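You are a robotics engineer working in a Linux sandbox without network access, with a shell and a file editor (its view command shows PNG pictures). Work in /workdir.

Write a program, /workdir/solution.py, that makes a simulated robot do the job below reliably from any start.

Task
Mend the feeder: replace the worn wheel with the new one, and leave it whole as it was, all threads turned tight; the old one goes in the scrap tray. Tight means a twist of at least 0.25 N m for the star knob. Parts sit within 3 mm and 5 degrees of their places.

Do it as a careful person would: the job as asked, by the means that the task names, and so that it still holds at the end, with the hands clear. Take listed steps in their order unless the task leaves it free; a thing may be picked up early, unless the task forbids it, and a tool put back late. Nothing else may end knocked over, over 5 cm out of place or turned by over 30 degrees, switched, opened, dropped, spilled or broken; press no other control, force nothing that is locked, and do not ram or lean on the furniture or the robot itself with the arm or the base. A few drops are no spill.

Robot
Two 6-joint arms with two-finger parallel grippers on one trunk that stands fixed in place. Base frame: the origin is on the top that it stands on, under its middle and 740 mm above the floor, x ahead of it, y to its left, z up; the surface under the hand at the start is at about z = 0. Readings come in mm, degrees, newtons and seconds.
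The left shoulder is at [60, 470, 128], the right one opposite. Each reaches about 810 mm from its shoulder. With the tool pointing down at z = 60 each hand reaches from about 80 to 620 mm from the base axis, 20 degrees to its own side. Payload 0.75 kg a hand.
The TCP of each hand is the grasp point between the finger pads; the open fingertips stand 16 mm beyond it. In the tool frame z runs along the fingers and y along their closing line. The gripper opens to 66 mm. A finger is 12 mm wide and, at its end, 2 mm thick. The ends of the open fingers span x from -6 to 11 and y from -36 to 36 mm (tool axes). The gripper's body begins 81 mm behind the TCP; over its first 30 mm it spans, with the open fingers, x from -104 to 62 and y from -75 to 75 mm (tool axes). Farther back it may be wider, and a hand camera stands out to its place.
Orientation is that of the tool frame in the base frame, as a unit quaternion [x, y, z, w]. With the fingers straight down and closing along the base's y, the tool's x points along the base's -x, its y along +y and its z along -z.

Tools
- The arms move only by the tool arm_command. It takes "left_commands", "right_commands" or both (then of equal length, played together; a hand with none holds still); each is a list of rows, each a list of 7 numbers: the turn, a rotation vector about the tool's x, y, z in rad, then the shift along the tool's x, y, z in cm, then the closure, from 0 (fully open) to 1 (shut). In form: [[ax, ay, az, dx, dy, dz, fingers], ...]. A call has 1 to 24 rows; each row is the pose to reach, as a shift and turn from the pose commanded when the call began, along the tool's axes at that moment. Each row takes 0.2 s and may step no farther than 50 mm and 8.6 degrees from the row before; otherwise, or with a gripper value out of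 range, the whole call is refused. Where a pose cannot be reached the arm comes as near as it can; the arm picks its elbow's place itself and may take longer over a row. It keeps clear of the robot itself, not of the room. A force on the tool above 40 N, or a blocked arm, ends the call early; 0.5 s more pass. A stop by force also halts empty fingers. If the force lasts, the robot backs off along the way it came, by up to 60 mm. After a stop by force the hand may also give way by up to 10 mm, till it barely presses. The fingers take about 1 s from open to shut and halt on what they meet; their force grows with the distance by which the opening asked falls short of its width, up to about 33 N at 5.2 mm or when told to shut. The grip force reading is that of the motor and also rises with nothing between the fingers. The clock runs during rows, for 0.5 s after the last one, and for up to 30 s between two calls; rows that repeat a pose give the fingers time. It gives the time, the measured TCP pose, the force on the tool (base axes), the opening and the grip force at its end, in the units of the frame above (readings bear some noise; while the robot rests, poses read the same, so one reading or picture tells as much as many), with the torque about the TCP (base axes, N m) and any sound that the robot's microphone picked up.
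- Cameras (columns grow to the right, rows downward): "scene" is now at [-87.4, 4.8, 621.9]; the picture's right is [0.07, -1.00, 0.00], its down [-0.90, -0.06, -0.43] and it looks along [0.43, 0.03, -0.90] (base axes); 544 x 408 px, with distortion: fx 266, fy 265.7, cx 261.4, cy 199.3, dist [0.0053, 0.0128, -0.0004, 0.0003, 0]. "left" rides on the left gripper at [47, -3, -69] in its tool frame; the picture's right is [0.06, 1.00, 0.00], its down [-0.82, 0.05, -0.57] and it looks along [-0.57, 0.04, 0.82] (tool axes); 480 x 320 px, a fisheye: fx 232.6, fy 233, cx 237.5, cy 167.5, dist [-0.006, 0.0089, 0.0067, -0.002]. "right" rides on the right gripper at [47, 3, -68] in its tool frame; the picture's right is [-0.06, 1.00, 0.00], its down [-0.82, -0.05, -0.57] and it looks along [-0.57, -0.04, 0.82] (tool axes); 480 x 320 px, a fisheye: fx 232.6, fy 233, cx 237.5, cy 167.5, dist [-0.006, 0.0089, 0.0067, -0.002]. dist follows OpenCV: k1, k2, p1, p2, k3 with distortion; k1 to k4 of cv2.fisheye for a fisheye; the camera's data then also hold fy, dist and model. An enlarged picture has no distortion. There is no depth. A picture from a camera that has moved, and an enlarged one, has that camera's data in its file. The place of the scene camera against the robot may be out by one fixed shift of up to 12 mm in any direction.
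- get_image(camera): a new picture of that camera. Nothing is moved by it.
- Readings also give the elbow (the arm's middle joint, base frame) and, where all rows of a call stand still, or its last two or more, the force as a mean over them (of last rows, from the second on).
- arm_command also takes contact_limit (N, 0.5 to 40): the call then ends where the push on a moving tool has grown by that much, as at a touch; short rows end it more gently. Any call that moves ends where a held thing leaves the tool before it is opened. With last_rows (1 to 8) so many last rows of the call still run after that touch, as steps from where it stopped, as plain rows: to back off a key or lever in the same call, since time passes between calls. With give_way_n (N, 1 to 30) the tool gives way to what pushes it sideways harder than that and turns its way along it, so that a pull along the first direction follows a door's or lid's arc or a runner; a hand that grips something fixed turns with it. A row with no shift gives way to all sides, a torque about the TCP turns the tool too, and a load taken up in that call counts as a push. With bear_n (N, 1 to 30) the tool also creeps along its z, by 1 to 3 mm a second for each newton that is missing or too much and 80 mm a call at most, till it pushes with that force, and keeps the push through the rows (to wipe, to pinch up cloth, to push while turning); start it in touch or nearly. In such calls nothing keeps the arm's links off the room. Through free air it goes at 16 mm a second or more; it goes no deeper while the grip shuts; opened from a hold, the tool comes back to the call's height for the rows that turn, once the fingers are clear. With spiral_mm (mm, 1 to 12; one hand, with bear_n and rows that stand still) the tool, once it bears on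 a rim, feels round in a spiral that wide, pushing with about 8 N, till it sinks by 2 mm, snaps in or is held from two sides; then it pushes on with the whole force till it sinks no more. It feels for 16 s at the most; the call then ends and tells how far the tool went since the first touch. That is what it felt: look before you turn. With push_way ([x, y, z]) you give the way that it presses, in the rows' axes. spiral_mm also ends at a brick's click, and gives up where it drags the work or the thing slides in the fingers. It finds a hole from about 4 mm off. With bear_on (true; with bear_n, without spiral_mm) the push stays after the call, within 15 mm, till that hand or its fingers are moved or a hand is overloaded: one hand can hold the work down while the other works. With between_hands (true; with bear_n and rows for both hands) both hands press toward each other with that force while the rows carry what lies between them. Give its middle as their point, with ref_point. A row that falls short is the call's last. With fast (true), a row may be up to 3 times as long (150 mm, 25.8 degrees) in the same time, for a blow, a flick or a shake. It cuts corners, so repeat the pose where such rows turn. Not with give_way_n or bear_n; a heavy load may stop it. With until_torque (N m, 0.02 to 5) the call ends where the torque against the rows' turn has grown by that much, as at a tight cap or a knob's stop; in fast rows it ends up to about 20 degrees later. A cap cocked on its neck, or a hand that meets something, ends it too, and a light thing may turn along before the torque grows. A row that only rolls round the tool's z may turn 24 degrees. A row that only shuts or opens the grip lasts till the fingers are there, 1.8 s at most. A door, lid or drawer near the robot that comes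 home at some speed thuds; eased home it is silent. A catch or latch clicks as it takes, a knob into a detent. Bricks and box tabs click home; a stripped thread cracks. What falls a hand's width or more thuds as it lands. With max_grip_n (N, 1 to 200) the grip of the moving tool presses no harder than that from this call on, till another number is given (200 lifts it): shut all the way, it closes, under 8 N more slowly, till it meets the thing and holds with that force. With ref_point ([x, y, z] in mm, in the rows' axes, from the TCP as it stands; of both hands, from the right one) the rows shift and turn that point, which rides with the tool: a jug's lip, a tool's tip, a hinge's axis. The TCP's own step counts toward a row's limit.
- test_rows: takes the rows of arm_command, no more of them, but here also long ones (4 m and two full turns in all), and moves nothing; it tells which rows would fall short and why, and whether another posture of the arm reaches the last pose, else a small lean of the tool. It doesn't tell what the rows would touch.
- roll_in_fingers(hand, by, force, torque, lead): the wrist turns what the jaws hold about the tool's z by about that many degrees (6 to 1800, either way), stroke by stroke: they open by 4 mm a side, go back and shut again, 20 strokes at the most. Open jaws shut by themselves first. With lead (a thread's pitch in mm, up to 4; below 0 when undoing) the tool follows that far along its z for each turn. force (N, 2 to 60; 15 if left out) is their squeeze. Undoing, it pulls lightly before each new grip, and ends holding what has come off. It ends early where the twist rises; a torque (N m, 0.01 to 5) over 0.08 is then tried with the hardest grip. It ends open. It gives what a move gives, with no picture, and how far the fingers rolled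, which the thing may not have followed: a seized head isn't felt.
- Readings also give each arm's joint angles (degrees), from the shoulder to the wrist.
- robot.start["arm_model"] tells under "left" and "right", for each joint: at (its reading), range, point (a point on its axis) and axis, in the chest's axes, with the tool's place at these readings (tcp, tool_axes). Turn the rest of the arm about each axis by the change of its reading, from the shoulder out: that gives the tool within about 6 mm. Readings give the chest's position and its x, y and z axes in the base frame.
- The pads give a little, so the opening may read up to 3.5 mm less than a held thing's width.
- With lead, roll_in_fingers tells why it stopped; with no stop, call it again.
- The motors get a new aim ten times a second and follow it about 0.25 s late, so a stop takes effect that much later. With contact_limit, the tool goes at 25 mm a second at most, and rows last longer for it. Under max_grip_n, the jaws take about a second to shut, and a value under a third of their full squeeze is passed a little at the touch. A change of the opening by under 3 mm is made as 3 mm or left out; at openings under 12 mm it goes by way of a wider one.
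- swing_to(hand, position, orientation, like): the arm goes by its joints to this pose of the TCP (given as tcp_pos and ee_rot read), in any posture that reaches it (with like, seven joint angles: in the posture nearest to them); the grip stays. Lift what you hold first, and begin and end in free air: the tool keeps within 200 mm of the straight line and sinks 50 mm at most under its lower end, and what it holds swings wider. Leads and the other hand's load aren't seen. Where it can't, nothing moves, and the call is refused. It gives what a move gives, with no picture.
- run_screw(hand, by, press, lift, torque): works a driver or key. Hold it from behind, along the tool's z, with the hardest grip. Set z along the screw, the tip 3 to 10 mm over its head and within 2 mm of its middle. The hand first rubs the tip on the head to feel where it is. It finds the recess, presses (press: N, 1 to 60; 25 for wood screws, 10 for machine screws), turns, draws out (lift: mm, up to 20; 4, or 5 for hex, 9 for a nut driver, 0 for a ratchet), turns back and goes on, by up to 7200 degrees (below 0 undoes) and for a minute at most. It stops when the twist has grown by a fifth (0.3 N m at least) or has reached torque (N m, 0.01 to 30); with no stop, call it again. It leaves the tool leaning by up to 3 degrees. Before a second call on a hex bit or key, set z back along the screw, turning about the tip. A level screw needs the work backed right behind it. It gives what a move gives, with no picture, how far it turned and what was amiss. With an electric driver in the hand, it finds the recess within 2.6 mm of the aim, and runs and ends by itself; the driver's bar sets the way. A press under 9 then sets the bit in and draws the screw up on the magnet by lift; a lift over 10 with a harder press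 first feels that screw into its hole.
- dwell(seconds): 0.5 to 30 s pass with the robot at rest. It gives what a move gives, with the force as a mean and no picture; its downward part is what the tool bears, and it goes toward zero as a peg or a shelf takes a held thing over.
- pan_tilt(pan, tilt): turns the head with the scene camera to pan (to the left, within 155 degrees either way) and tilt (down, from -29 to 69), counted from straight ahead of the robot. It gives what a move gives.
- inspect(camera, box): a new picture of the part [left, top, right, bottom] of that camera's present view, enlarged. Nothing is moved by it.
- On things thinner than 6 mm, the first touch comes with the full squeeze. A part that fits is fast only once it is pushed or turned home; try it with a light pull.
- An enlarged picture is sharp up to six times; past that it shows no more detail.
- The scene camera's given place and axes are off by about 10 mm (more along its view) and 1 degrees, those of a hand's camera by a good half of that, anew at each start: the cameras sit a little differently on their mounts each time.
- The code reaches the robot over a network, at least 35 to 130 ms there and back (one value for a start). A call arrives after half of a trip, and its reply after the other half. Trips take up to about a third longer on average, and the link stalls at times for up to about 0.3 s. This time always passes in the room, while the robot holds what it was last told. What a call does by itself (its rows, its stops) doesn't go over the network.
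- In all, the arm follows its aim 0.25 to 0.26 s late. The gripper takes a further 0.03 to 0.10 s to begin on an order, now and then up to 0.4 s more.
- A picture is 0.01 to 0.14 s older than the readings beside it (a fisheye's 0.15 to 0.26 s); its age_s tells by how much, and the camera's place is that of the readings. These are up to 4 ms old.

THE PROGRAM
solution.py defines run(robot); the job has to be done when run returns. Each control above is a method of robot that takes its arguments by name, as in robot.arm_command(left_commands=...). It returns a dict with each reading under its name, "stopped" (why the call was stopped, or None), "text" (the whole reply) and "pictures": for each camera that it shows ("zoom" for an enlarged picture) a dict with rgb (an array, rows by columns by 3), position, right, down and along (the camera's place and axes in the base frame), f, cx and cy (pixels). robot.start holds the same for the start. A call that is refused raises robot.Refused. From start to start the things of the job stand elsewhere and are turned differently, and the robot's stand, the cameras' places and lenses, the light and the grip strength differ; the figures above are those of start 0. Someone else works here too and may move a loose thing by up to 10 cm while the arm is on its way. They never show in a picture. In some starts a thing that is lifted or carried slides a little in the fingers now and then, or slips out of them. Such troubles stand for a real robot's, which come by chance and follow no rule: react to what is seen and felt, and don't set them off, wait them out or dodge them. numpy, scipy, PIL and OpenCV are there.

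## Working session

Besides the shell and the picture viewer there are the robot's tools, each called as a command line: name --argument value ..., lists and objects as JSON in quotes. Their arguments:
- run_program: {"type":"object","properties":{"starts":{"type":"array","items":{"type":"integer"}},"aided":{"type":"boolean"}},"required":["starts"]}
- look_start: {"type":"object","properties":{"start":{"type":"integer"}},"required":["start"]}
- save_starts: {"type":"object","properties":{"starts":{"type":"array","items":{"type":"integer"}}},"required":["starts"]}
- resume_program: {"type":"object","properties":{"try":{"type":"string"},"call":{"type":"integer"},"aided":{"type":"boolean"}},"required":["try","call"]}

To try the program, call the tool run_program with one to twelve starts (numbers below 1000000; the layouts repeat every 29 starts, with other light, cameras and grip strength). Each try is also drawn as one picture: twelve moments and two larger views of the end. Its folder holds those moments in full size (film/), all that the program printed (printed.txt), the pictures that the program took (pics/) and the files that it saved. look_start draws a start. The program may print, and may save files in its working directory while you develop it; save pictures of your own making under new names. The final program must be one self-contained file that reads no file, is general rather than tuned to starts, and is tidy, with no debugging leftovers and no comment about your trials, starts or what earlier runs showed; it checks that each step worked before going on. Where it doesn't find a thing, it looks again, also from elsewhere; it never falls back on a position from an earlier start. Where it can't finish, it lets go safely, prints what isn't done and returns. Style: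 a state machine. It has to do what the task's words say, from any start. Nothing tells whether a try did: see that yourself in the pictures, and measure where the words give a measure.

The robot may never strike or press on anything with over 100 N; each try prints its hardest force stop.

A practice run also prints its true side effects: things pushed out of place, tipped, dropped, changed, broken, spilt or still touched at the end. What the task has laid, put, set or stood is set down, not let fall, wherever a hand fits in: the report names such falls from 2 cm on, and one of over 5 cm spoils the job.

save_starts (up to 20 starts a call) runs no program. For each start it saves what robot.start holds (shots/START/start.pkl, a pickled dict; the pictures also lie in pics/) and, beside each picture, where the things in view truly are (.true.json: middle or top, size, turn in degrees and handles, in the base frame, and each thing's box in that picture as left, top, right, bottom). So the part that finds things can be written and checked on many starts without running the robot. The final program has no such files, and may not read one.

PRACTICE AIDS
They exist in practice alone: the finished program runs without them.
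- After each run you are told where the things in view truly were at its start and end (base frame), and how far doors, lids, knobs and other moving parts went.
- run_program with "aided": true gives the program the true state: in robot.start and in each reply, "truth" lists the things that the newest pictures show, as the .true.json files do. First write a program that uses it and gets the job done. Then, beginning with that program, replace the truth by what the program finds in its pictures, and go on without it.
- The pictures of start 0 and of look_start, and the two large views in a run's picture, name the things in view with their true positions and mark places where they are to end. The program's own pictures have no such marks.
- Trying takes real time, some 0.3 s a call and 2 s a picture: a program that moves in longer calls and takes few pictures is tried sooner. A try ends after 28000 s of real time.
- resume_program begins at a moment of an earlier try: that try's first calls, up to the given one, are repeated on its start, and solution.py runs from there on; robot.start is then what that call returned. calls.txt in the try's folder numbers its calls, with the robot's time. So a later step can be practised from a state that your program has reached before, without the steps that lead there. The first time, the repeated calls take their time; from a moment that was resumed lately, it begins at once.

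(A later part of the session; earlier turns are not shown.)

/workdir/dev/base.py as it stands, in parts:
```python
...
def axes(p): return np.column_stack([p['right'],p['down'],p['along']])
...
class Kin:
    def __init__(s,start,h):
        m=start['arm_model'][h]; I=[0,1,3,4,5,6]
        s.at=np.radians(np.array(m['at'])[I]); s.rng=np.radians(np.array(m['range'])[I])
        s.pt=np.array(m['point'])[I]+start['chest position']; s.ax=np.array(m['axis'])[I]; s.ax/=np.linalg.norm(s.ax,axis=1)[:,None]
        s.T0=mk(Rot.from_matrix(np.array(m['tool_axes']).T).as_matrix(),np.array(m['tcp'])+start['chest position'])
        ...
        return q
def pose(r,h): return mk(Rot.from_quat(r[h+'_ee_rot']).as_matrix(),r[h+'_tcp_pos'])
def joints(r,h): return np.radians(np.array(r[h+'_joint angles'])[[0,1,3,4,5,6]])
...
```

View /tmp/a.png

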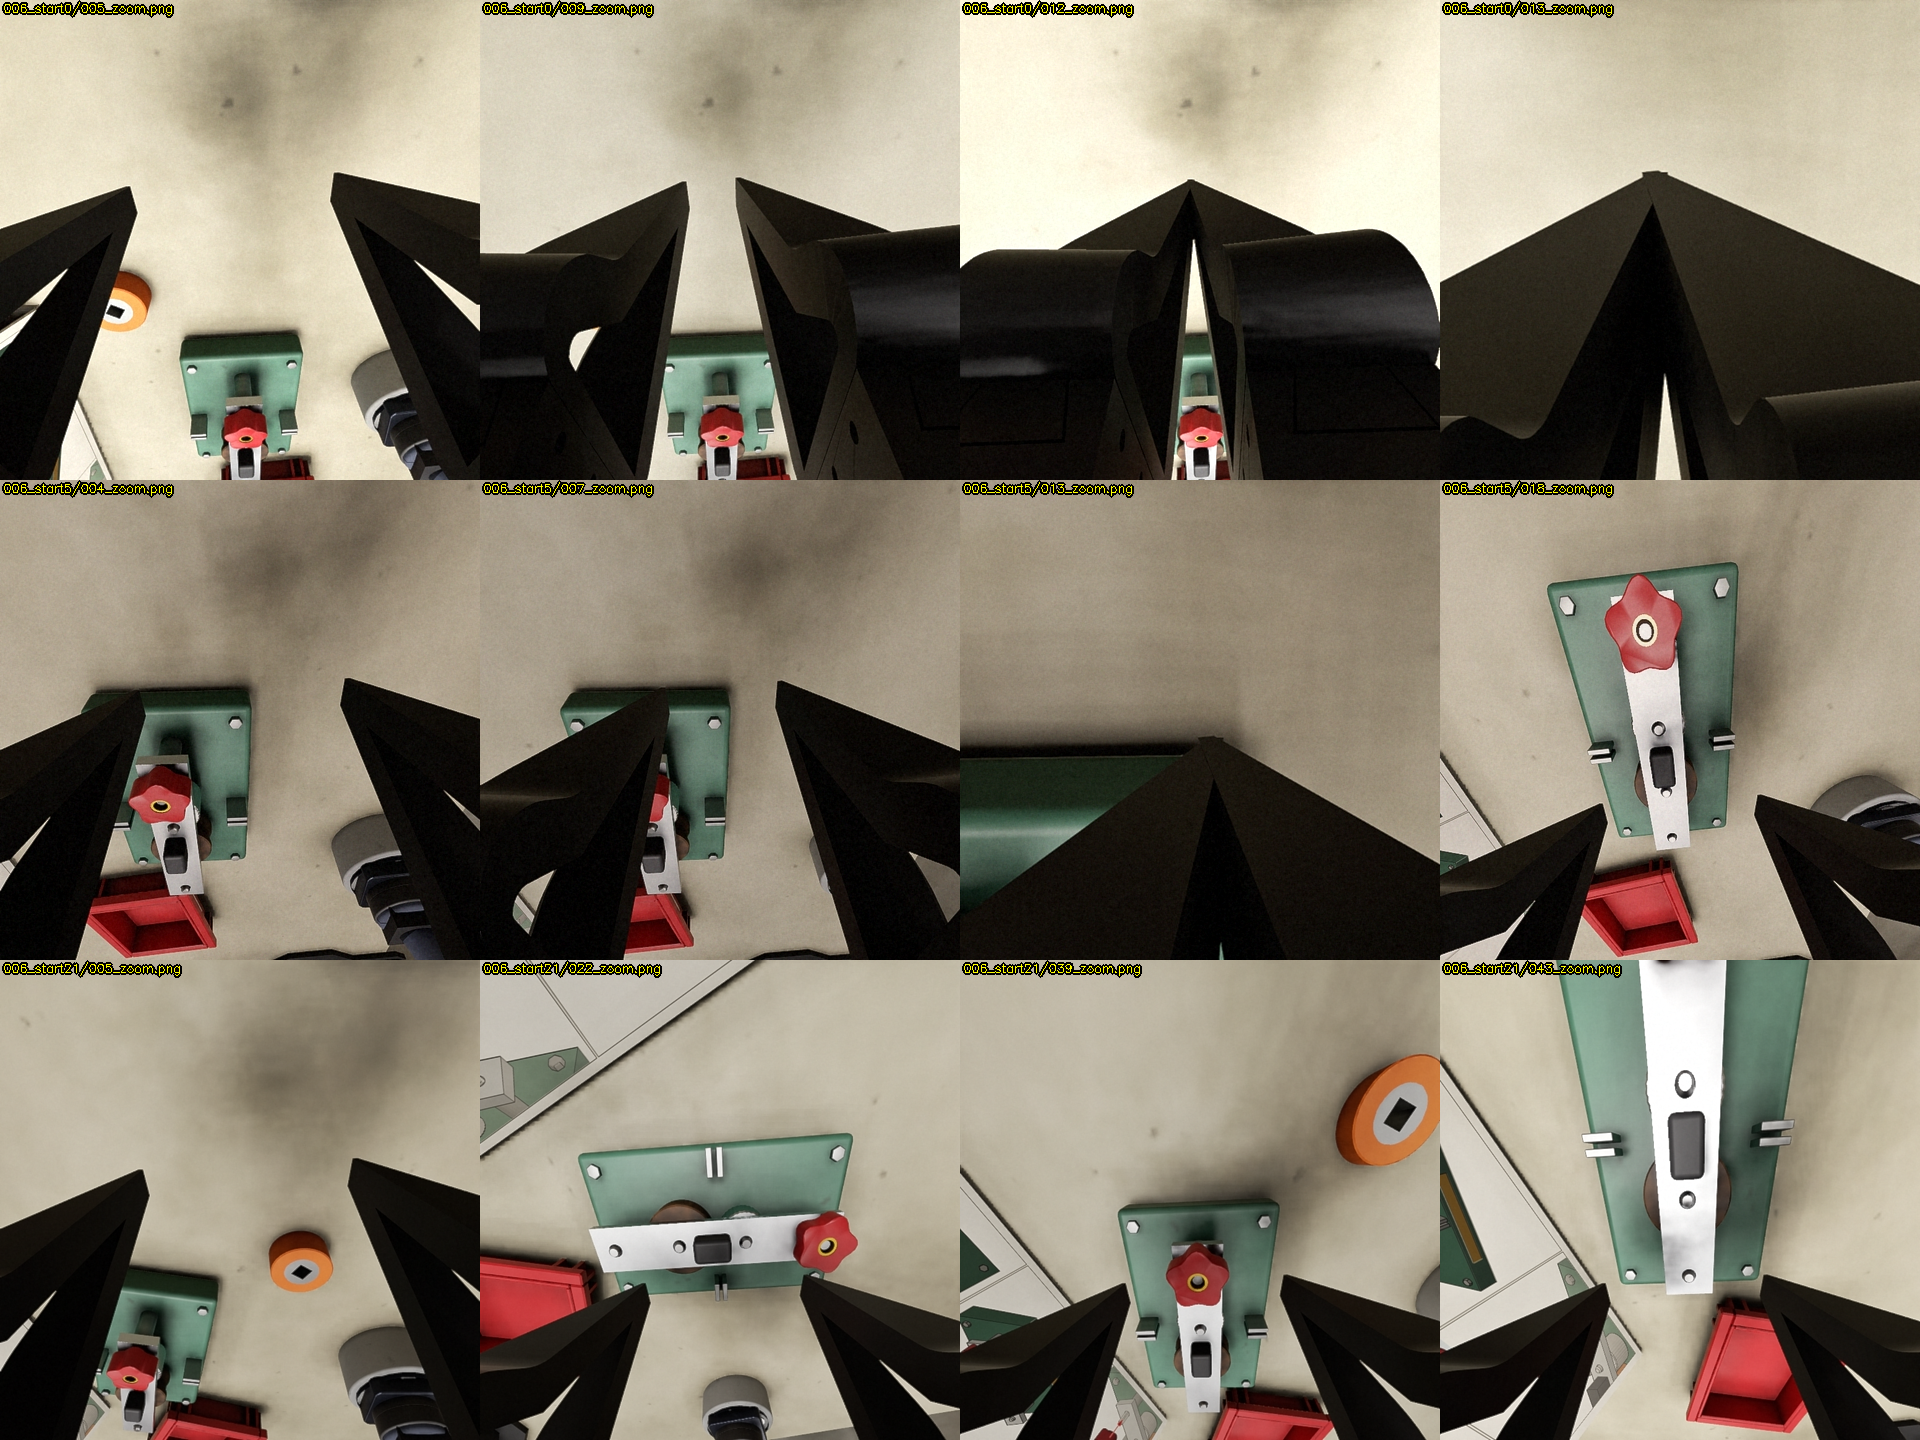

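```bash
cd /workdir; mkdir -p src; cat > src/a_geometry.py <<'EOF'
import cv2
import numpy as np
from scipy.optimize import least_squares
from scipy.spatial import ConvexHull
from scipy.spatial.transform import Rotation

inv = np.linalg.inv
norm = np.linalg.norm
UP = np.array([0.0, 0.0, 1.0])


# ---------------------------------------------------------------- poses (4 x 4, mm)

def rot(vector):
    return Rotation.from_rotvec(vector).as_matrix()


def rotvec(matrix):
    return Rotation.from_matrix(matrix).as_rotvec()


def pose(position=(0, 0, 0), rotation=np.eye(3)):
    T = np.eye(4)
    T[:3, :3], T[:3, 3] = rotation, position
    return T


def flat(x=0.0, y=0.0, z=0.0, yaw=0.0):
    """An upright pose, turned by yaw degrees."""
    return pose((x, y, z), rot(UP * np.radians(yaw)))


def downward(x, y, z, yaw):
    """A tool pose with the fingers down and the camera's side towards yaw."""
    return flat(x, y, z, yaw) @ np.diag([1.0, -1.0, -1.0, 1.0])


def raised(T, height):
    return flat(z=height) @ T


def yaw_of(T):
    return np.degrees(np.arctan2(T[1, 0], T[0, 0]))


def tilt_of(T):
    return np.degrees(np.arccos(min(1.0, abs(T[2, 2]))))


def wrap(degrees, period=360.0):
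    return (degrees + period / 2) % period - period / 2


def carry(T, points):
    return np.asarray(points, float) @ T[:3, :3].T + T[:3, 3]


def gap(A, B):
    """The shift (mm) and turn (rad) from pose A to pose B, along the outer axes."""
    return np.r_[B[:3, 3] - A[:3, 3], rotvec(B[:3, :3] @ A[:3, :3].T)]


def nudged(T, step):
    """The inverse of gap."""
    return pose(T[:3, 3] + step[:3], rot(step[3:]) @ T[:3, :3])


def unit(vectors):
    return vectors / np.maximum(norm(vectors, axis=-1, keepdims=True), 1e-9)


def spread(mm, degrees):
    """A covariance of a pose, from standard deviations (one or three of each)."""
    return np.diag(np.r_[np.ones(3) * mm, np.ones(3) * np.radians(degrees)] ** 2)

EOF
cat > src/b_vision.py <<'EOF'

# ---------------------------------------------------------------- fitting outlines to pictures

# An edge is known by the colour channel (weights on log R, G, B) that falls from its inside outward.
GREEN, BRIGHT, DARK, RED, WARM, YELLOW, COOL = range(7)
CHANNELS = np.array([[-1, 1, 0], [0.3, 0.15, 0.15], [-0.2, -0.2, -0.2], [0.6, -0.6, 0],
                     [0.5, 0, -0.5], [0, 0.6, -0.6], [-1.5, 0, 1.5]], np.float32)


class Shot:
    """An enlarged (pinhole) picture."""

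    def __init__(self, picture):
        self.rgb = cv2.GaussianBlur(picture["rgb"].astype(np.float32), (0, 0), 0.8)
        self.log = np.log(self.rgb + 14)
        self.f = picture["f"]
        self.centre = np.array([picture["cx"], picture["cy"]])
        self.size = np.array(self.rgb.shape[1::-1])

    def project(self, points):
        return points[..., :2] / np.maximum(points[..., 2:], 1.0) * self.f + self.centre


def sample(image, pixels):
    pixels = pixels.astype(np.float32)
    return cv2.remap(image, pixels[..., 0], pixels[..., 1], cv2.INTER_LINEAR, borderMode=cv2.BORDER_REPLICATE)


def edge_points(points, along, outward, kind, weight=1.0):
    """Rows of an outline: point (3), direction (3), a direction to the outside (3), kind, weight."""
    rows = np.empty((len(points), 11))
    rows[:, :3], rows[:, 3:6], rows[:, 6:9], rows[:, 9], rows[:, 10] = points, along, outward, kind, weight
    return rows


def line(a, b, outward, kind, step=3.0, weight=1.0, trim=0.8):
    a, b = np.array(a, float), np.array(b, float)
    length = norm(b - a)
    s = np.linspace(trim, length - trim, max(2, int(length / step)))[:, None]
    return edge_points(a + unit(b - a) * s, unit(b - a), outward, kind, weight)


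def polygon(corners, z, kind, step=3.0, weight=1.0, trim=0.8):
    """The outline of a level polygon with its corners given anticlockwise."""
    corners = np.c_[corners, np.full(len(corners), z)]
    return np.vstack([line(a, b, unit(np.cross(b - a, UP)), kind, step, weight, trim)
                      for a, b in zip(corners, np.roll(corners, -1, 0))])


def loop(points, z, kind, weight=1.0):
    """The outline of a smooth level curve with its points given anticlockwise."""
    points = np.c_[points, np.full(len(points), z)]
    along = unit(np.roll(points, -1, 0) - np.roll(points, 1, 0))
    return edge_points(points, along, np.cross(along, UP), kind, weight)


def circle(radius, x=0.0, y=0.0, count=32, start=0.0):
    angles = np.radians(start) + np.arange(count) * 2 * np.pi / count
    return np.c_[x + radius * np.cos(angles), y + radius * np.sin(angles)]


def rectangle(half_x, half_y, x=0.0, y=0.0):
    return np.array([[1, 1], [-1, 1], [-1, -1], [1, -1]]) * [half_x, half_y] + [x, y]


def facing(rows, eye):
    """How squarely the wall at each outline point faces the eye (a cosine)."""
    return np.sum(rows[:, 6:9] * unit(eye - rows[:, :3]), 1)


def walled(points, z0, z1, eye, kind, foot_weight=0.5):
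    """The silhouette of an upright prism with a smooth section."""
    top, foot = loop(points, z1, kind), loop(points, z0, kind, foot_weight)
    seen = facing(top, eye)
    rows = [top[seen < 0], foot[seen > 0.05]]
    for i in np.flatnonzero(seen * np.roll(seen, -1) < 0):
        j = (i + 1) % len(points)
        p = points[i] + (points[j] - points[i]) * seen[i] / (seen[i] - seen[j])
        rows.append(line((*p, z0), (*p, z1), top[i, 6:9], kind, trim=2.0))
    return np.vstack(rows)


def rounded_box(low, high, radius, eye, kind, step=4.0, foot_weight=0.3):
    """The silhouette of a box with rounded edges."""
    low, high = np.array(low, float) + radius, np.array(high, float) - radius
    rows = []
    for axis in range(3):
        across = [k for k in range(3) if k != axis]
        for signs in ((1, 1), (1, -1), (-1, 1), (-1, -1)):
            a = low.copy()
            a[across] = np.where(np.array(signs) > 0, high[across], low[across])
            view = (eye - a)[across]
            for side in (1, -1):
                angle = np.arctan2(view[1], view[0]) + side * np.arccos(min(1.0, radius / norm(view)))
                out = np.zeros(3)
                out[across] = np.cos(angle), np.sin(angle)
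                if np.all(out[across] * signs >= 0):
                    b = a.copy()
                    b[axis] = high[axis]
                    weight = foot_weight if axis < 2 and signs[1] < 0 else 1.0
                    rows.append(line(a + radius * out, b + radius * out, out, kind, step, weight))
    return np.vstack(rows)


def solid(points):
    """A convex body, as the planes that bound it."""
    return np.unique(np.round(ConvexHull(points).equations, 6), axis=0)


def prism(corners, z0, z1):
    return solid(np.vstack([np.c_[corners, np.full(len(corners), z)] for z in (z0, z1)]))


def placed(solids, T, margin=0.0):
    return [planes @ inv(T) - [0, 0, 0, margin] for planes in solids]


def hidden(points, solids):
    """Which points a body hides from the origin."""
    hit = np.zeros(len(points), bool)
    for planes in solids:
        slope = points @ planes[:, :3].T
        t = -planes[:, 3] / np.where(np.abs(slope) < 1e-9, 1e-9, slope)
        enter = np.where(slope < 0, t, 0).max(1)
        hit |= enter < np.where(slope >= 0, t, 1).min(1).clip(max=1)
    return hit


def visible_outline(model, T, shot, blockers):
    """The model's outline at pose T (camera frame): points, pixels, outward pixel normals, kinds, weights."""
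    rows = model.outline(inv(T)[:3, 3])
    points = carry(T, rows[:, :3])
    pixels = shot.project(points)
    along = unit(shot.project(points + 0.1 * rows[:, 3:6] @ T[:3, :3].T) - pixels)
    normals = np.c_[along[:, 1], -along[:, 0]]
    side = np.sum(normals * (shot.project(points + 0.1 * rows[:, 6:9] @ T[:3, :3].T) - pixels), 1)
    normals *= np.sign(side)[:, None]
    keep = (points[:, 2] > 20) & np.all((pixels > 5) & (pixels < shot.size - 6), 1)
    beside = points + 1.2 * np.c_[normals, np.zeros(len(normals))]
    keep &= ~hidden(points, placed(model.solids, T, -0.4) + blockers) & ~hidden(beside, blockers)
    return points[keep], pixels[keep], normals[keep], rows[keep, 9].astype(int), rows[keep, 10]


def seek_edges(shot, pixels, normals, kinds, reach):
    """For each outline point: how far outward its edge lies in the picture (pixels), and how clear it is."""
    steps = np.arange(-np.ceil(reach) - 3, np.ceil(reach) + 3.1, 0.5)
    rays = pixels[:, None] + steps[None, :, None] * normals[:, None]
    sideways = normals[:, None, ::-1] * [1, -1]
    rgb = sum(sample(shot.rgb, rays + k * sideways) for k in (-1, 0, 1)) / 3
    level = np.einsum("nmc,nc->nm", np.log(rgb + 14), CHANNELS[kinds])
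    fall = (level[:, :-8] - level[:, 8:])[:, 1:-1]
    slope = norm(rgb[:, 2:] - rgb[:, :-2], axis=2)[:, 3:-3]
    left, mid, right = slope[:, :-2], slope[:, 1:-1], slope[:, 2:]
    at = steps[5:-5]
    clear = np.clip(fall / 0.15, 0, 1) * np.clip(mid / 12, 0, 1) * (mid >= left) * (mid > right)
    best = np.argmax(clear * (mid + 1) ** 0.25 * np.exp(-0.5 * (at / reach) ** 2), 1)
    n = np.arange(len(pixels))
    left, mid, right = left[n, best], mid[n, best], right[n, best]
    finer = 0.25 * (right - left) / np.maximum(2 * mid - left - right, 1e-6)
    return at[best] + np.clip(finer, -0.25, 0.25), clear[n, best]


def best_shift(model, T, shot, blockers, mm):
    """Slide the outline over the picture by up to mm; returns the best score and the pose for it."""
    points, pixels, normals, kinds, _ = visible_outline(model, T, shot, blockers)
    if len(points) < 12:
        return 0.0, T
    every = max(1, len(points) // 150)
    pixels, normals, kinds = pixels[::every], normals[::every], kinds[::every]
    depth = np.median(points[:, 2])
    reach = mm * shot.f / depth
    step = max(1.5, reach / 16)
    grid = np.mgrid[-reach:reach + 1e-6:step, -reach:reach + 1e-6:step].reshape(2, -1).T
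    image = cv2.GaussianBlur(shot.log, (0, 0), step * 0.6)
    at, out = pixels[:, None] + grid, normals[:, None] * (1 + step)
    fall = np.einsum("nmc,nc->nm", sample(image, at - out) - sample(image, at + out), CHANNELS[kinds])
    score = np.clip(fall / 0.25, -0.5, 1).mean(0) * (1 - 0.1 * (norm(grid, axis=1) / reach) ** 2)
    shift = grid[np.argmax(score)] * depth / shot.f
    return score.max(), nudged(T, np.r_[shift, 0, 0, 0, 0])


class Fit:
    """A model's pose in the camera's frame, fitted to the edges in pictures taken from one place."""

    def __init__(self, model, shots, guess, doubt, blockers=(), search=0.0, turns=(0,), reach=4.0):
        self.model, self.shots, self.blockers = model, shots, list(blockers)
        self.T, self.cov, self.share, self.count = guess, doubt, 0.0, 0
        if search:
            tried = [best_shift(model, guess @ flat(yaw=turn), shots[0], self.blockers, search) + (turn,)
                     for turn in turns]
            _, self.T, turn = max(tried, key=lambda t: t[0])
            guess = guess @ flat(yaw=turn)
        for mm in np.r_[np.geomspace(reach, 0.6, 6), 0.5, 0.5]:
            if not self.refine(guess, inv(doubt), mm):
                break

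    def refine(self, guess, prior, mm):
        rows, offsets, weights, scales = [], [], [], []
        for shot in self.shots:
            points, pixels, normals, kinds, weight = visible_outline(self.model, self.T, shot, self.blockers)
            if len(points) == 0:
                continue
            reach = max(2.0, mm * shot.f / np.median(points[:, 2]))
            offset, clear = seek_edges(shot, pixels, normals, kinds, reach)
            pull = np.c_[normals, -np.sum(normals * points[:, :2], 1) / points[:, 2]] * shot.f / points[:, 2:]
            rows.append(np.c_[pull, np.cross(points - self.T[:3, 3], pull)])
            offsets.append(offset)
            weights.append(np.c_[weight, clear])
            scales.append(np.full(len(points), reach / 3))
        if sum(map(len, rows)) < 12:
            self.share, self.count = 0.0, 0
            return False
        J, offset, scale = np.vstack(rows), np.concatenate(offsets), np.concatenate(scales)
        weight, clear = np.vstack(weights).T
        step = np.zeros(6)
        for _ in range(5):
            w = weight * clear / (1 + ((offset - J @ step) / scale) ** 2) ** 2 / (2 * scale) ** 2
            self.cov = inv(J.T @ (J * w[:, None]) + prior)
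            step = self.cov @ (J.T @ (w * offset) + prior @ gap(self.T, guess))
        self.T = nudged(self.T, step)
        met = (np.abs(offset - J @ step) < 1.3) & (clear > 0.25)
        self.share, self.count = np.average(met, weights=weight), int(met.sum())
        return True

EOF
cat > src/c_models.py <<'EOF'

# ---------------------------------------------------------------- the things (mm, origin under their middle)

POST_X, SHAFT_X, IDLER_X, STUD_X = -74.0, -28.0, 18.0, 68.0
G = dict(bz=30.0, br=4.0, hr=5.5, hz=33.0, ha=0.0, gx=-1.0, gd=3.5, gw=1.5, gy=47.0, gl=9.0, gz=56.0)


class Feeder:
    """The base with its bolts and strap guides; x points to the stud."""

    def __init__(self):
        bolts = [circle(G['hr'], x, y, 6, G['ha']) for x, y in rectangle(88, 48)]
        guides = [rectangle(G['gw'], G['gl'], G['gx'] + x, y) for x in (-G['gd'], G['gd']) for y in (-G['gy'], G['gy'])]
        self.marks = np.vstack([polygon(b, G['hz'], BRIGHT, 2.0, trim=1.3) for b in bolts]
                               + [polygon(g, G['gz'], BRIGHT, 3.0, 0.5) for g in guides])
        self.solids = [prism(g, 30, G['gz']) for g in guides]
        self.solids += [prism(circle(8, POST_X, count=8), 30, 60), prism(circle(7, STUD_X, count=8), 30, 60),
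                        prism(circle(18, IDLER_X, count=12), 30, 58)]

    def outline(self, eye):
        return np.vstack([rounded_box((-100, -60, 0), (100, 60, G['bz']), G['br'], eye, GREEN), self.marks])

EOF
cat > dev/lib.py <<'EOF'
import glob,pickle,json,os,sys,time
_src=''.join(open(f).read() for f in sorted(glob.glob('/workdir/src/[a-z]_*.py')))
exec(compile(_src,'/tmp/all.py','exec')); open('/tmp/all.py','w').write(_src)
np.set_printoptions(precision=2, suppress=True, linewidth=220)
def camT(p): return pose(p['position'],Rotation.from_matrix(np.column_stack([p['right'],p['down'],p['along']])).as_matrix())
def loadpic(path):
    p=json.load(open(path[:-4]+'.json')); p['rgb']=cv2.imread(path)[...,::-1].copy(); return p
def toolT(r,h): return pose(r[h+'_tcp_pos'],Rotation.from_quat(r[h+'_ee_rot']).as_matrix())
def deg6(v): return np.r_[v[:3],np.degrees(v[3:])]
def draw(fits,k=0,scale=2,text=''):
    shot=fits[0].shots[k]
    im=cv2.resize(shot.rgb[...,::-1].clip(0,255).astype(np.uint8),None,fx=scale,fy=scale,interpolation=cv2.INTER_CUBIC)
    for f in fits:
        P,px,n,kinds,w=visible_outline(f.model,f.T,shot,f.blockers)
        if not len(P): continue
        off,cl=seek_edges(shot,px,n,kinds,2.0)
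        for p,o,c in zip(px,off,cl):
            cv2.circle(im,tuple(np.round(((p+0.5)*scale-0.5)*16).astype(int)),20,(0,255,0) if abs(o)<1.3 and c>0.25 else (255,0,255),-1,cv2.LINE_AA,4)
    text=text+' '+' '.join(f'{f.share:.2f}/{f.count}' for f in fits)
    cv2.putText(im,text,(4,16),0,0.5,(0,0,0),3); cv2.putText(im,text,(4,16),0,0.5,(0,255,255),1)
    return im
def sheet(ims,cols,out='/tmp/a.png'):
    h=max(i.shape[0] for i in ims); w=max(i.shape[1] for i in ims); P=[]
    for i in ims:
        c=np.zeros((h,w,3),np.uint8); c[:i.shape[0],:i.shape[1]]=i; P.append(c)
    while len(P)%cols: P.append(np.zeros((h,w,3),np.uint8))
    cv2.imwrite(out,np.vstack([np.hstack(P[j:j+cols]) for j in range(0,len(P),cols)]))
EOF
cat > dev/t1.py <<'EOF'
exec(open('dev/lib.py').read())
TOP=[prism(rectangle(86,16,-2),60,67),prism(circle(19,68,count=10),67,87),prism(circle(26,-28,count=12),34,58)]
ims=[]
for s in (0,5,21,24):
    d=pickle.load(open(f'runs/006_start{s}/log.pkl','rb'))
    t=[t for t in d['start']['truth'] if t['name']=='strap feeder'][0]; F=flat(*t['centre'][:2],0,t['yaw'])
    for i in (5,7):
        e=d['log'][i]; T=inv(camT(e['pic']))@F
        t0=time.time()
        f=Fit(Feeder(),[Shot(e['pic'])],T,spread(20,5),placed(TOP,T,3),search=25,turns=(-6,-3,0,3,6),reach=8)
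        f=Fit(Feeder(),f.shots,f.T,spread(20,5),placed(TOP,f.T,1),reach=2)
        print(s,i,f.share,f.count,deg6(gap(camT(e['pic']),F@inv(f.T))),deg6(np.sqrt(np.diag(f.cov))),time.time()-t0)
        ims.append(draw([f]))
sheet([i[:800,80:880] for i in ims[:1]+ims[2:3]+ims[5:6]+ims[7:]],2)
EOF
python3 dev/t1.py
```

```text
0 5 0.7311320754716981 156 [ 2.02 -3.41 10.98 -1.63  1.73 -4.04] [0.17 0.24 0.27 0.35 0.5  0.34] 0.09753942489624023
0 7 0.6925 160 [ 5.61 -4.19  8.39 -2.51  1.21 -4.03] [0.19 0.25 0.32 0.46 0.23 0.17] 0.09528136253356934
5 5 0.8181818181818182 198 [-2.96  1.16  5.12  1.22  2.72 -2.19] [0.18 0.22 0.25 0.24 0.41 0.3 ] 0.09409523010253906
5 7 0.835 191 [ 4.16  5.33  2.12  1.35  1.83 -1.92] [0.16 0.21 0.29 0.41 0.19 0.15] 0.0908200740814209
21 5 0.7642857142857142 186 [ 1.81  3.22  2.91 -2.05 -1.14  0.58] [0.2  0.22 0.26 0.24 0.41 0.29] 0.07947349548339844
21 7 0.7761194029850746 177 [ 5.63  8.59  1.37 -0.48 -1.59  0.56] [0.17 0.22 0.3  0.42 0.21 0.15] 0.07370209693908691
24 5 0.7091346153846154 149 [ 3.61 -2.32  0.12 -0.59  4.55 -2.3 ] [0.16 0.23 0.25 0.32 0.49 0.34] 0.07891297340393066
24 7 0.5122549019607843 105 [-25.84  -3.79   4.12  -0.5   -2.98  -2.37] [0.41 0.26 0.38 0.85 0.36 0.29] 0.0779104232788086
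```

View /tmp/a.png

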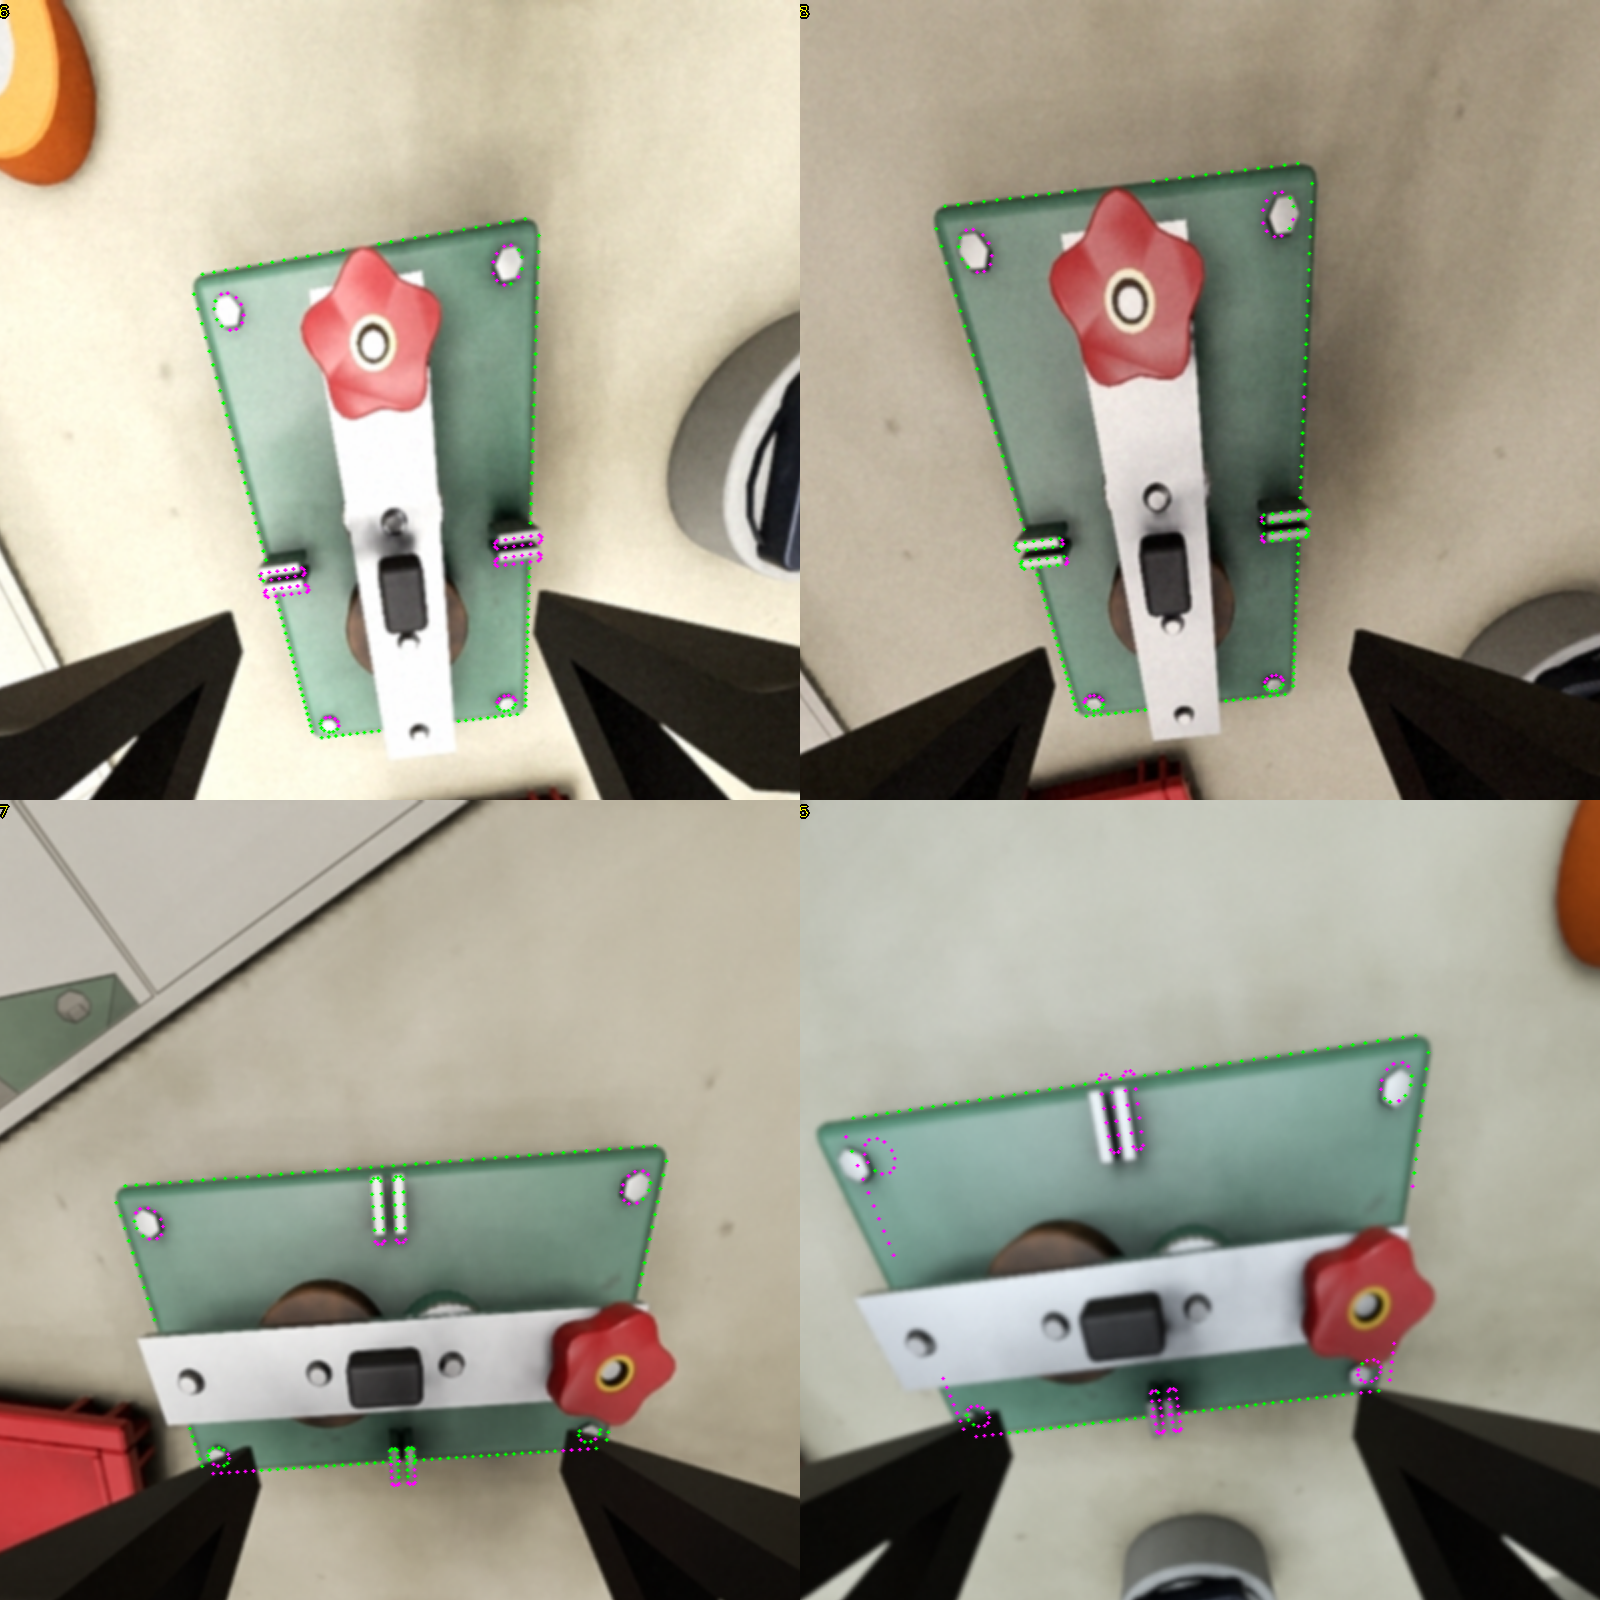

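```bash
cd /workdir; cat >> dev/lib.py <<'EOF'
def calib(make,keys,fits,iters=6,mm=(1.5,1.0,0.7,0.5,0.5,0.5,0.5,0.5),prior=3.0):
    """joint fit of G[keys] and the poses"""
    for it in range(iters):
        m0=make(); ms=[]
        for k in keys:
            G[k]+=1e-4; ms.append(make()); G[k]-=1e-4
        H=np.eye(len(keys))/prior**2; b=np.zeros(len(keys)); tot=[]
        for f in fits:
            f.model=m0
            for _ in range(2): f.refine(f.T,inv(spread(20,8)),mm[it])
            Js=[];offs=[];ws=[]
            for shot in f.shots:
                eye=inv(f.T)[:3,3]; rows=m0.outline(eye); allP=carry(f.T,rows[:,:3])
                P,px,n,kinds,w=visible_outline(m0,f.T,shot,f.blockers)
                if not len(P): continue
                idx=np.argmin(((P[:,None]-allP[None])**2).sum(2),1)
                reach=max(2,mm[it]*shot.f/np.median(P[:,2])); off,cl=seek_edges(shot,px,n,kinds,reach)
                pull=np.c_[n,-np.sum(n*P[:,:2],1)/P[:,2]]*shot.f/P[:,2:]
                Jg=[]
                for k,m in zip(keys,ms):
                    G[k]+=1e-4; r2=m.outline(eye); G[k]-=1e-4
                    Jg.append(np.sum(pull*(carry(f.T,r2[idx,:3])-P),1)/1e-4 if r2.shape==rows.shape else np.zeros(len(P)))
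                Js.append(np.c_[pull,np.cross(P-f.T[:3,3],pull),np.array(Jg).T]); offs.append(off); ws.append(w*cl/(1+(off/(reach/3))**2)**2)
            J=np.vstack(Js); off=np.concatenate(offs); w=np.concatenate(ws)
            A=J.T@(J*w[:,None]); r=J.T@(w*off); A[:6,:6]+=inv(spread(20,8))
            S=A[6:,:6]@inv(A[:6,:6]); H+=A[6:,6:]-S@A[:6,6:]; b+=r[6:]-S@r[:6]; tot.append(f.share)
        d=np.linalg.solve(H,b)
        for k,v in zip(keys,d): G[k]+=float(v)*1.3
        print(it,'share %.3f'%np.mean(tot),' '.join(f'{k}={G[k]:.2f}' for k in keys))
    print('sd',np.sqrt(np.diag(inv(H))))
EOF
cat > dev/t2.py <<'EOF'
exec(open('dev/lib.py').read())
G.update(hr=5.3,hz=32.5,gz=54,gy=46,gl=8,gx=0,bx=88,by=48,tz=67,ph=5,px=-74,sx=-28,ix=18,kr=17,ka=2,kz=87,kb=6.3,kh=4.5,kbz=87,ux=-5,ul=13,uw=8,uz=86,ur=3,pz=71,pr=3,pl=-88,pw=16,kt=1.0,ka2=0)
class Asm(Feeder):
    def __init__(s):
        Feeder.__init__(s)
        bolts=[circle(G['hr'],x,y,6,G['ha']) for x,y in rectangle(G['bx'],G['by'])]
        guides=[rectangle(G['gw'],G['gl'],G['gx']+x,y) for x in (-G['gd'],G['gd']) for y in (-G['gy'],G['gy'])]
        s.marks=np.vstack([polygon(b,G['hz'],BRIGHT,2.0,trim=1.3) for b in bolts]+[polygon(g,G['gz'],BRIGHT,3.0,0.5) for g in guides])
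        s.solids+=[prism(rectangle(86,16,-2),60,G['tz']),prism(circle(16,68,count=10),67,86),prism(circle(26,-28,count=12),34,58),prism(rectangle(12,7,G['ux']),67,85)]
    def outline(s,eye):
        a=np.arange(60)*2*np.pi/60; r=G['kr']+G['ka']*np.cos(5*a)+G['ka2']*np.cos(10*a); star=np.c_[68+r*np.cos(a),r*np.sin(a)]
        top=polygon(np.array([[84,G['pw']],[G['pl'],G['pw']],[G['pl'],-G['pw']],[84,-G['pw']]]),G['tz'],BRIGHT,4.)
        top=top[facing(top,eye)<0]
        holes=np.vstack([loop(circle(G['ph'],x,count=16),G['tz'],DARK) for x in (G['px'],G['sx'],G['ix'])])
        pins=np.vstack([loop(circle(G['pr'],x,count=12),G['pz'],BRIGHT) for x in (G['px'],G['sx'],G['ix'])])
        return np.vstack([Feeder.outline(s,eye),top,holes,pins,walled(star,67,G['kz'],eye,RED),loop(circle(G['kb'],68,count=20),G['kbz'],YELLOW),loop(circle(G['kh'],68,count=20),G['kbz'],DARK),
            rounded_box((G['ux']-G['ul'],-G['uw'],60),(G['ux']+G['ul'],G['uw'],G['uz']),G['ur'],eye,DARK,2.,0.0)])
def multi(model,shots,T):
    c=[Fit(model,shots,nudged(T,np.r_[0,0,dz,0,0,0]),spread(20,5),search=25,turns=(-6,-3,0,3,6),reach=6) for dz in (-15,0,15)]
    f=max(c,key=lambda f:f.share); return Fit(model,shots,f.T,spread(20,5),reach=2)
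if __name__=='__main__':
    fits=[]
    F=flat(263,-103,0,-107)
    for grp in ((6,7,8),(12,13),(18,19,20),(25,26,27)):
        ps=[loadpic(f'runs/005_start7/pics/{n:03d}_zoom.png') for n in grp]
        T=inv(nudged(camT(ps[0]),np.r_[2,0,-15,np.radians([-1,-1,-4.3])]))@F
        fits.append(multi(Asm(),[Shot(p) for p in ps],T))
    for s in (0,5,21,24):
        d=pickle.load(open(f'runs/006_start{s}/log.pkl','rb'))
        t=[t for t in d['start']['truth'] if t['name']=='strap feeder'][0]; F=flat(*t['centre'][:2],0,t['yaw'])
        for i in (5,6,7,8,11,12,14,16,17,18):
            e=d['log'][i]; fits.append(multi(Asm(),[Shot(e['pic'])],inv(camT(e['pic']))@F))
    print([round(f.share,2) for f in fits]); fits=[f for f in fits if f.share>0.4]
    calib(Asm,'bz br hr hz gx gd gw gy gl gz bx by tz ph px sx ix kr ka ka2 kz kb kh kbz ux ul uw uz ur pz pr pw'.split(),fits,8)
    sheet([draw([fits[0]],1),draw([fits[0]],2),draw([fits[1]],1),draw([fits[2]],0)],2)
EOF
time python3 dev/t2.py
```

```text
[np.float64(0.71), np.float64(0.54), np.float64(0.38), np.float64(0.32), np.float64(0.81), np.float64(0.82), np.float64(0.74), np.float64(0.79), np.float64(0.78), np.float64(0.77), np.float64(0.82), np.float64(0.8), np.float64(0.6), np.float64(0.6), np.float64(0.86), np.float64(0.83), np.float64(0.81), np.float64(0.76), np.float64(0.86), np.float64(0.72), np.float64(0.81), np.float64(0.83), np.float64(0.67), np.float64(0.61), np.float64(0.85), np.float64(0.81), np.float64(0.78), np.float64(0.79), np.float64(0.83), np.float64(0.78), np.float64(0.82), np.float64(0.82), np.float64(0.58), np.float64(0.63), np.float64(0.84), np.float64(0.77), np.float64(0.74), np.float64(0.73), np.float64(0.79), np.float64(0.73), np.float64(0.74), np.float64(0.81), np.float64(0.56), np.float64(0.53)]
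0 share 0.749 bz=28.86 br=4.00 hr=4.40 hz=32.78 gx=-0.01 gd=3.44 gw=1.71 gy=47.24 gl=7.29 gz=51.40 bx=88.18 by=48.13 tz=67.35 ph=4.55 px=-74.11 sx=-28.14 ix=18.92 kr=16.89 ka=1.96 ka2=0.04 kz=86.52 kb=5.87 kh=4.19 kbz=86.64 ux=-4.50 ul=12.34 uw=7.86 uz=85.17 ur=3.00 pz=70.59 pr=2.71 pw=16.10
1 share 0.854 bz=28.57 br=4.00 hr=4.51 hz=32.46 gx=-0.06 gd=3.44 gw=1.74 gy=47.49 gl=7.16 gz=50.76 bx=88.15 by=48.10 tz=67.02 ph=4.62 px=-74.17 sx=-28.14 ix=18.95 kr=16.88 ka=1.96 ka2=0.04 kz=86.22 kb=5.88 kh=4.22 kbz=86.36 ux=-4.52 ul=12.36 uw=7.89 uz=84.91 ur=3.11 pz=70.27 pr=2.74 pw=16.06
2 share 0.855 bz=28.36 br=4.00 hr=4.49 hz=32.25 gx=-0.07 gd=3.44 gw=1.74 gy=47.57 gl=7.16 gz=50.44 bx=88.14 by=48.10 tz=66.82 ph=4.62 px=-74.18 sx=-28.15 ix=18.95 kr=16.87 ka=1.96 ka2=0.04 kz=86.03 kb=5.88 kh=4.22 kbz=86.15 ux=-4.53 ul=12.36 uw=7.89 uz=84.71 ur=3.13 pz=70.06 pr=2.74 pw=16.06
3 share 0.855 bz=28.21 br=4.00 hr=4.49 hz=32.06 gx=-0.08 gd=3.43 gw=1.75 gy=47.57 gl=7.16 gz=50.26 bx=88.14 by=48.10 tz=66.65 ph=4.61 px=-74.18 sx=-28.15 ix=18.96 kr=16.87 ka=1.95 ka2=0.03 kz=85.87 kb=5.89 kh=4.22 kbz=85.97 ux=-4.53 ul=12.38 uw=7.90 uz=84.47 ur=3.19 pz=69.85 pr=2.73 pw=16.06
4 share 0.857 bz=28.13 br=4.00 hr=4.49 hz=31.99 gx=-0.08 gd=3.43 gw=1.75 gy=47.58 gl=7.17 gz=50.19 bx=88.14 by=48.10 tz=66.58 ph=4.61 px=-74.18 sx=-28.15 ix=18.96 kr=16.86 ka=1.95 ka2=0.03 kz=85.80 kb=5.89 kh=4.22 kbz=85.90 ux=-4.52 ul=12.39 uw=7.91 uz=84.25 ur=3.25 pz=69.76 pr=2.72 pw=16.06
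5 share 0.856 bz=28.06 br=4.00 hr=4.49 hz=31.91 gx=-0.08 gd=3.43 gw=1.75 gy=47.60 gl=7.19 gz=50.11 bx=88.14 by=48.11 tz=66.51 ph=4.62 px=-74.18 sx=-28.15 ix=18.96 kr=16.86 ka=1.95 ka2=0.03 kz=85.73 kb=5.89 kh=4.22 kbz=85.82 ux=-4.52 ul=12.39 uw=7.91 uz=84.21 ur=3.28 pz=69.66 pr=2.71 pw=16.06
6 share 0.857 bz=27.99 br=4.00 hr=4.49 hz=31.85 gx=-0.08 gd=3.43 gw=1.75 gy=47.62 gl=7.20 gz=50.05 bx=88.14 by=48.11 tz=66.44 ph=4.62 px=-74.18 sx=-28.15 ix=18.96 kr=16.86 ka=1.95 ka2=0.02 kz=85.66 kb=5.89 kh=4.22 kbz=85.75 ux=-4.52 ul=12.39 uw=7.91 uz=84.15 ur=3.28 pz=69.59 pr=2.71 pw=16.06
7 share 0.856 bz=27.91 br=4.00 hr=4.49 hz=31.77 gx=-0.07 gd=3.43 gw=1.75 gy=47.61 gl=7.20 gz=49.97 bx=88.14 by=48.10 tz=66.36 ph=4.62 px=-74.18 sx=-28.14 ix=18.96 kr=16.86 ka=1.95 ka2=0.02 kz=85.58 kb=5.89 kh=4.22 kbz=85.68 ux=-4.52 ul=12.39 uw=7.91 uz=84.08 ur=3.27 pz=69.50 pr=2.71 pw=16.06
sd [0.24 3.   0.02 0.24 0.04 0.03 0.03 0.19 0.18 0.26 0.04 0.03 0.24 0.02 0.06 0.05 0.04 0.02 0.02 0.02 0.24 0.02 0.02 0.23 0.05 0.05 0.04 0.3  0.18 0.25 0.02 0.02]
real	0m51.811s
user	0m52.554s
sys	0m1.384s
```

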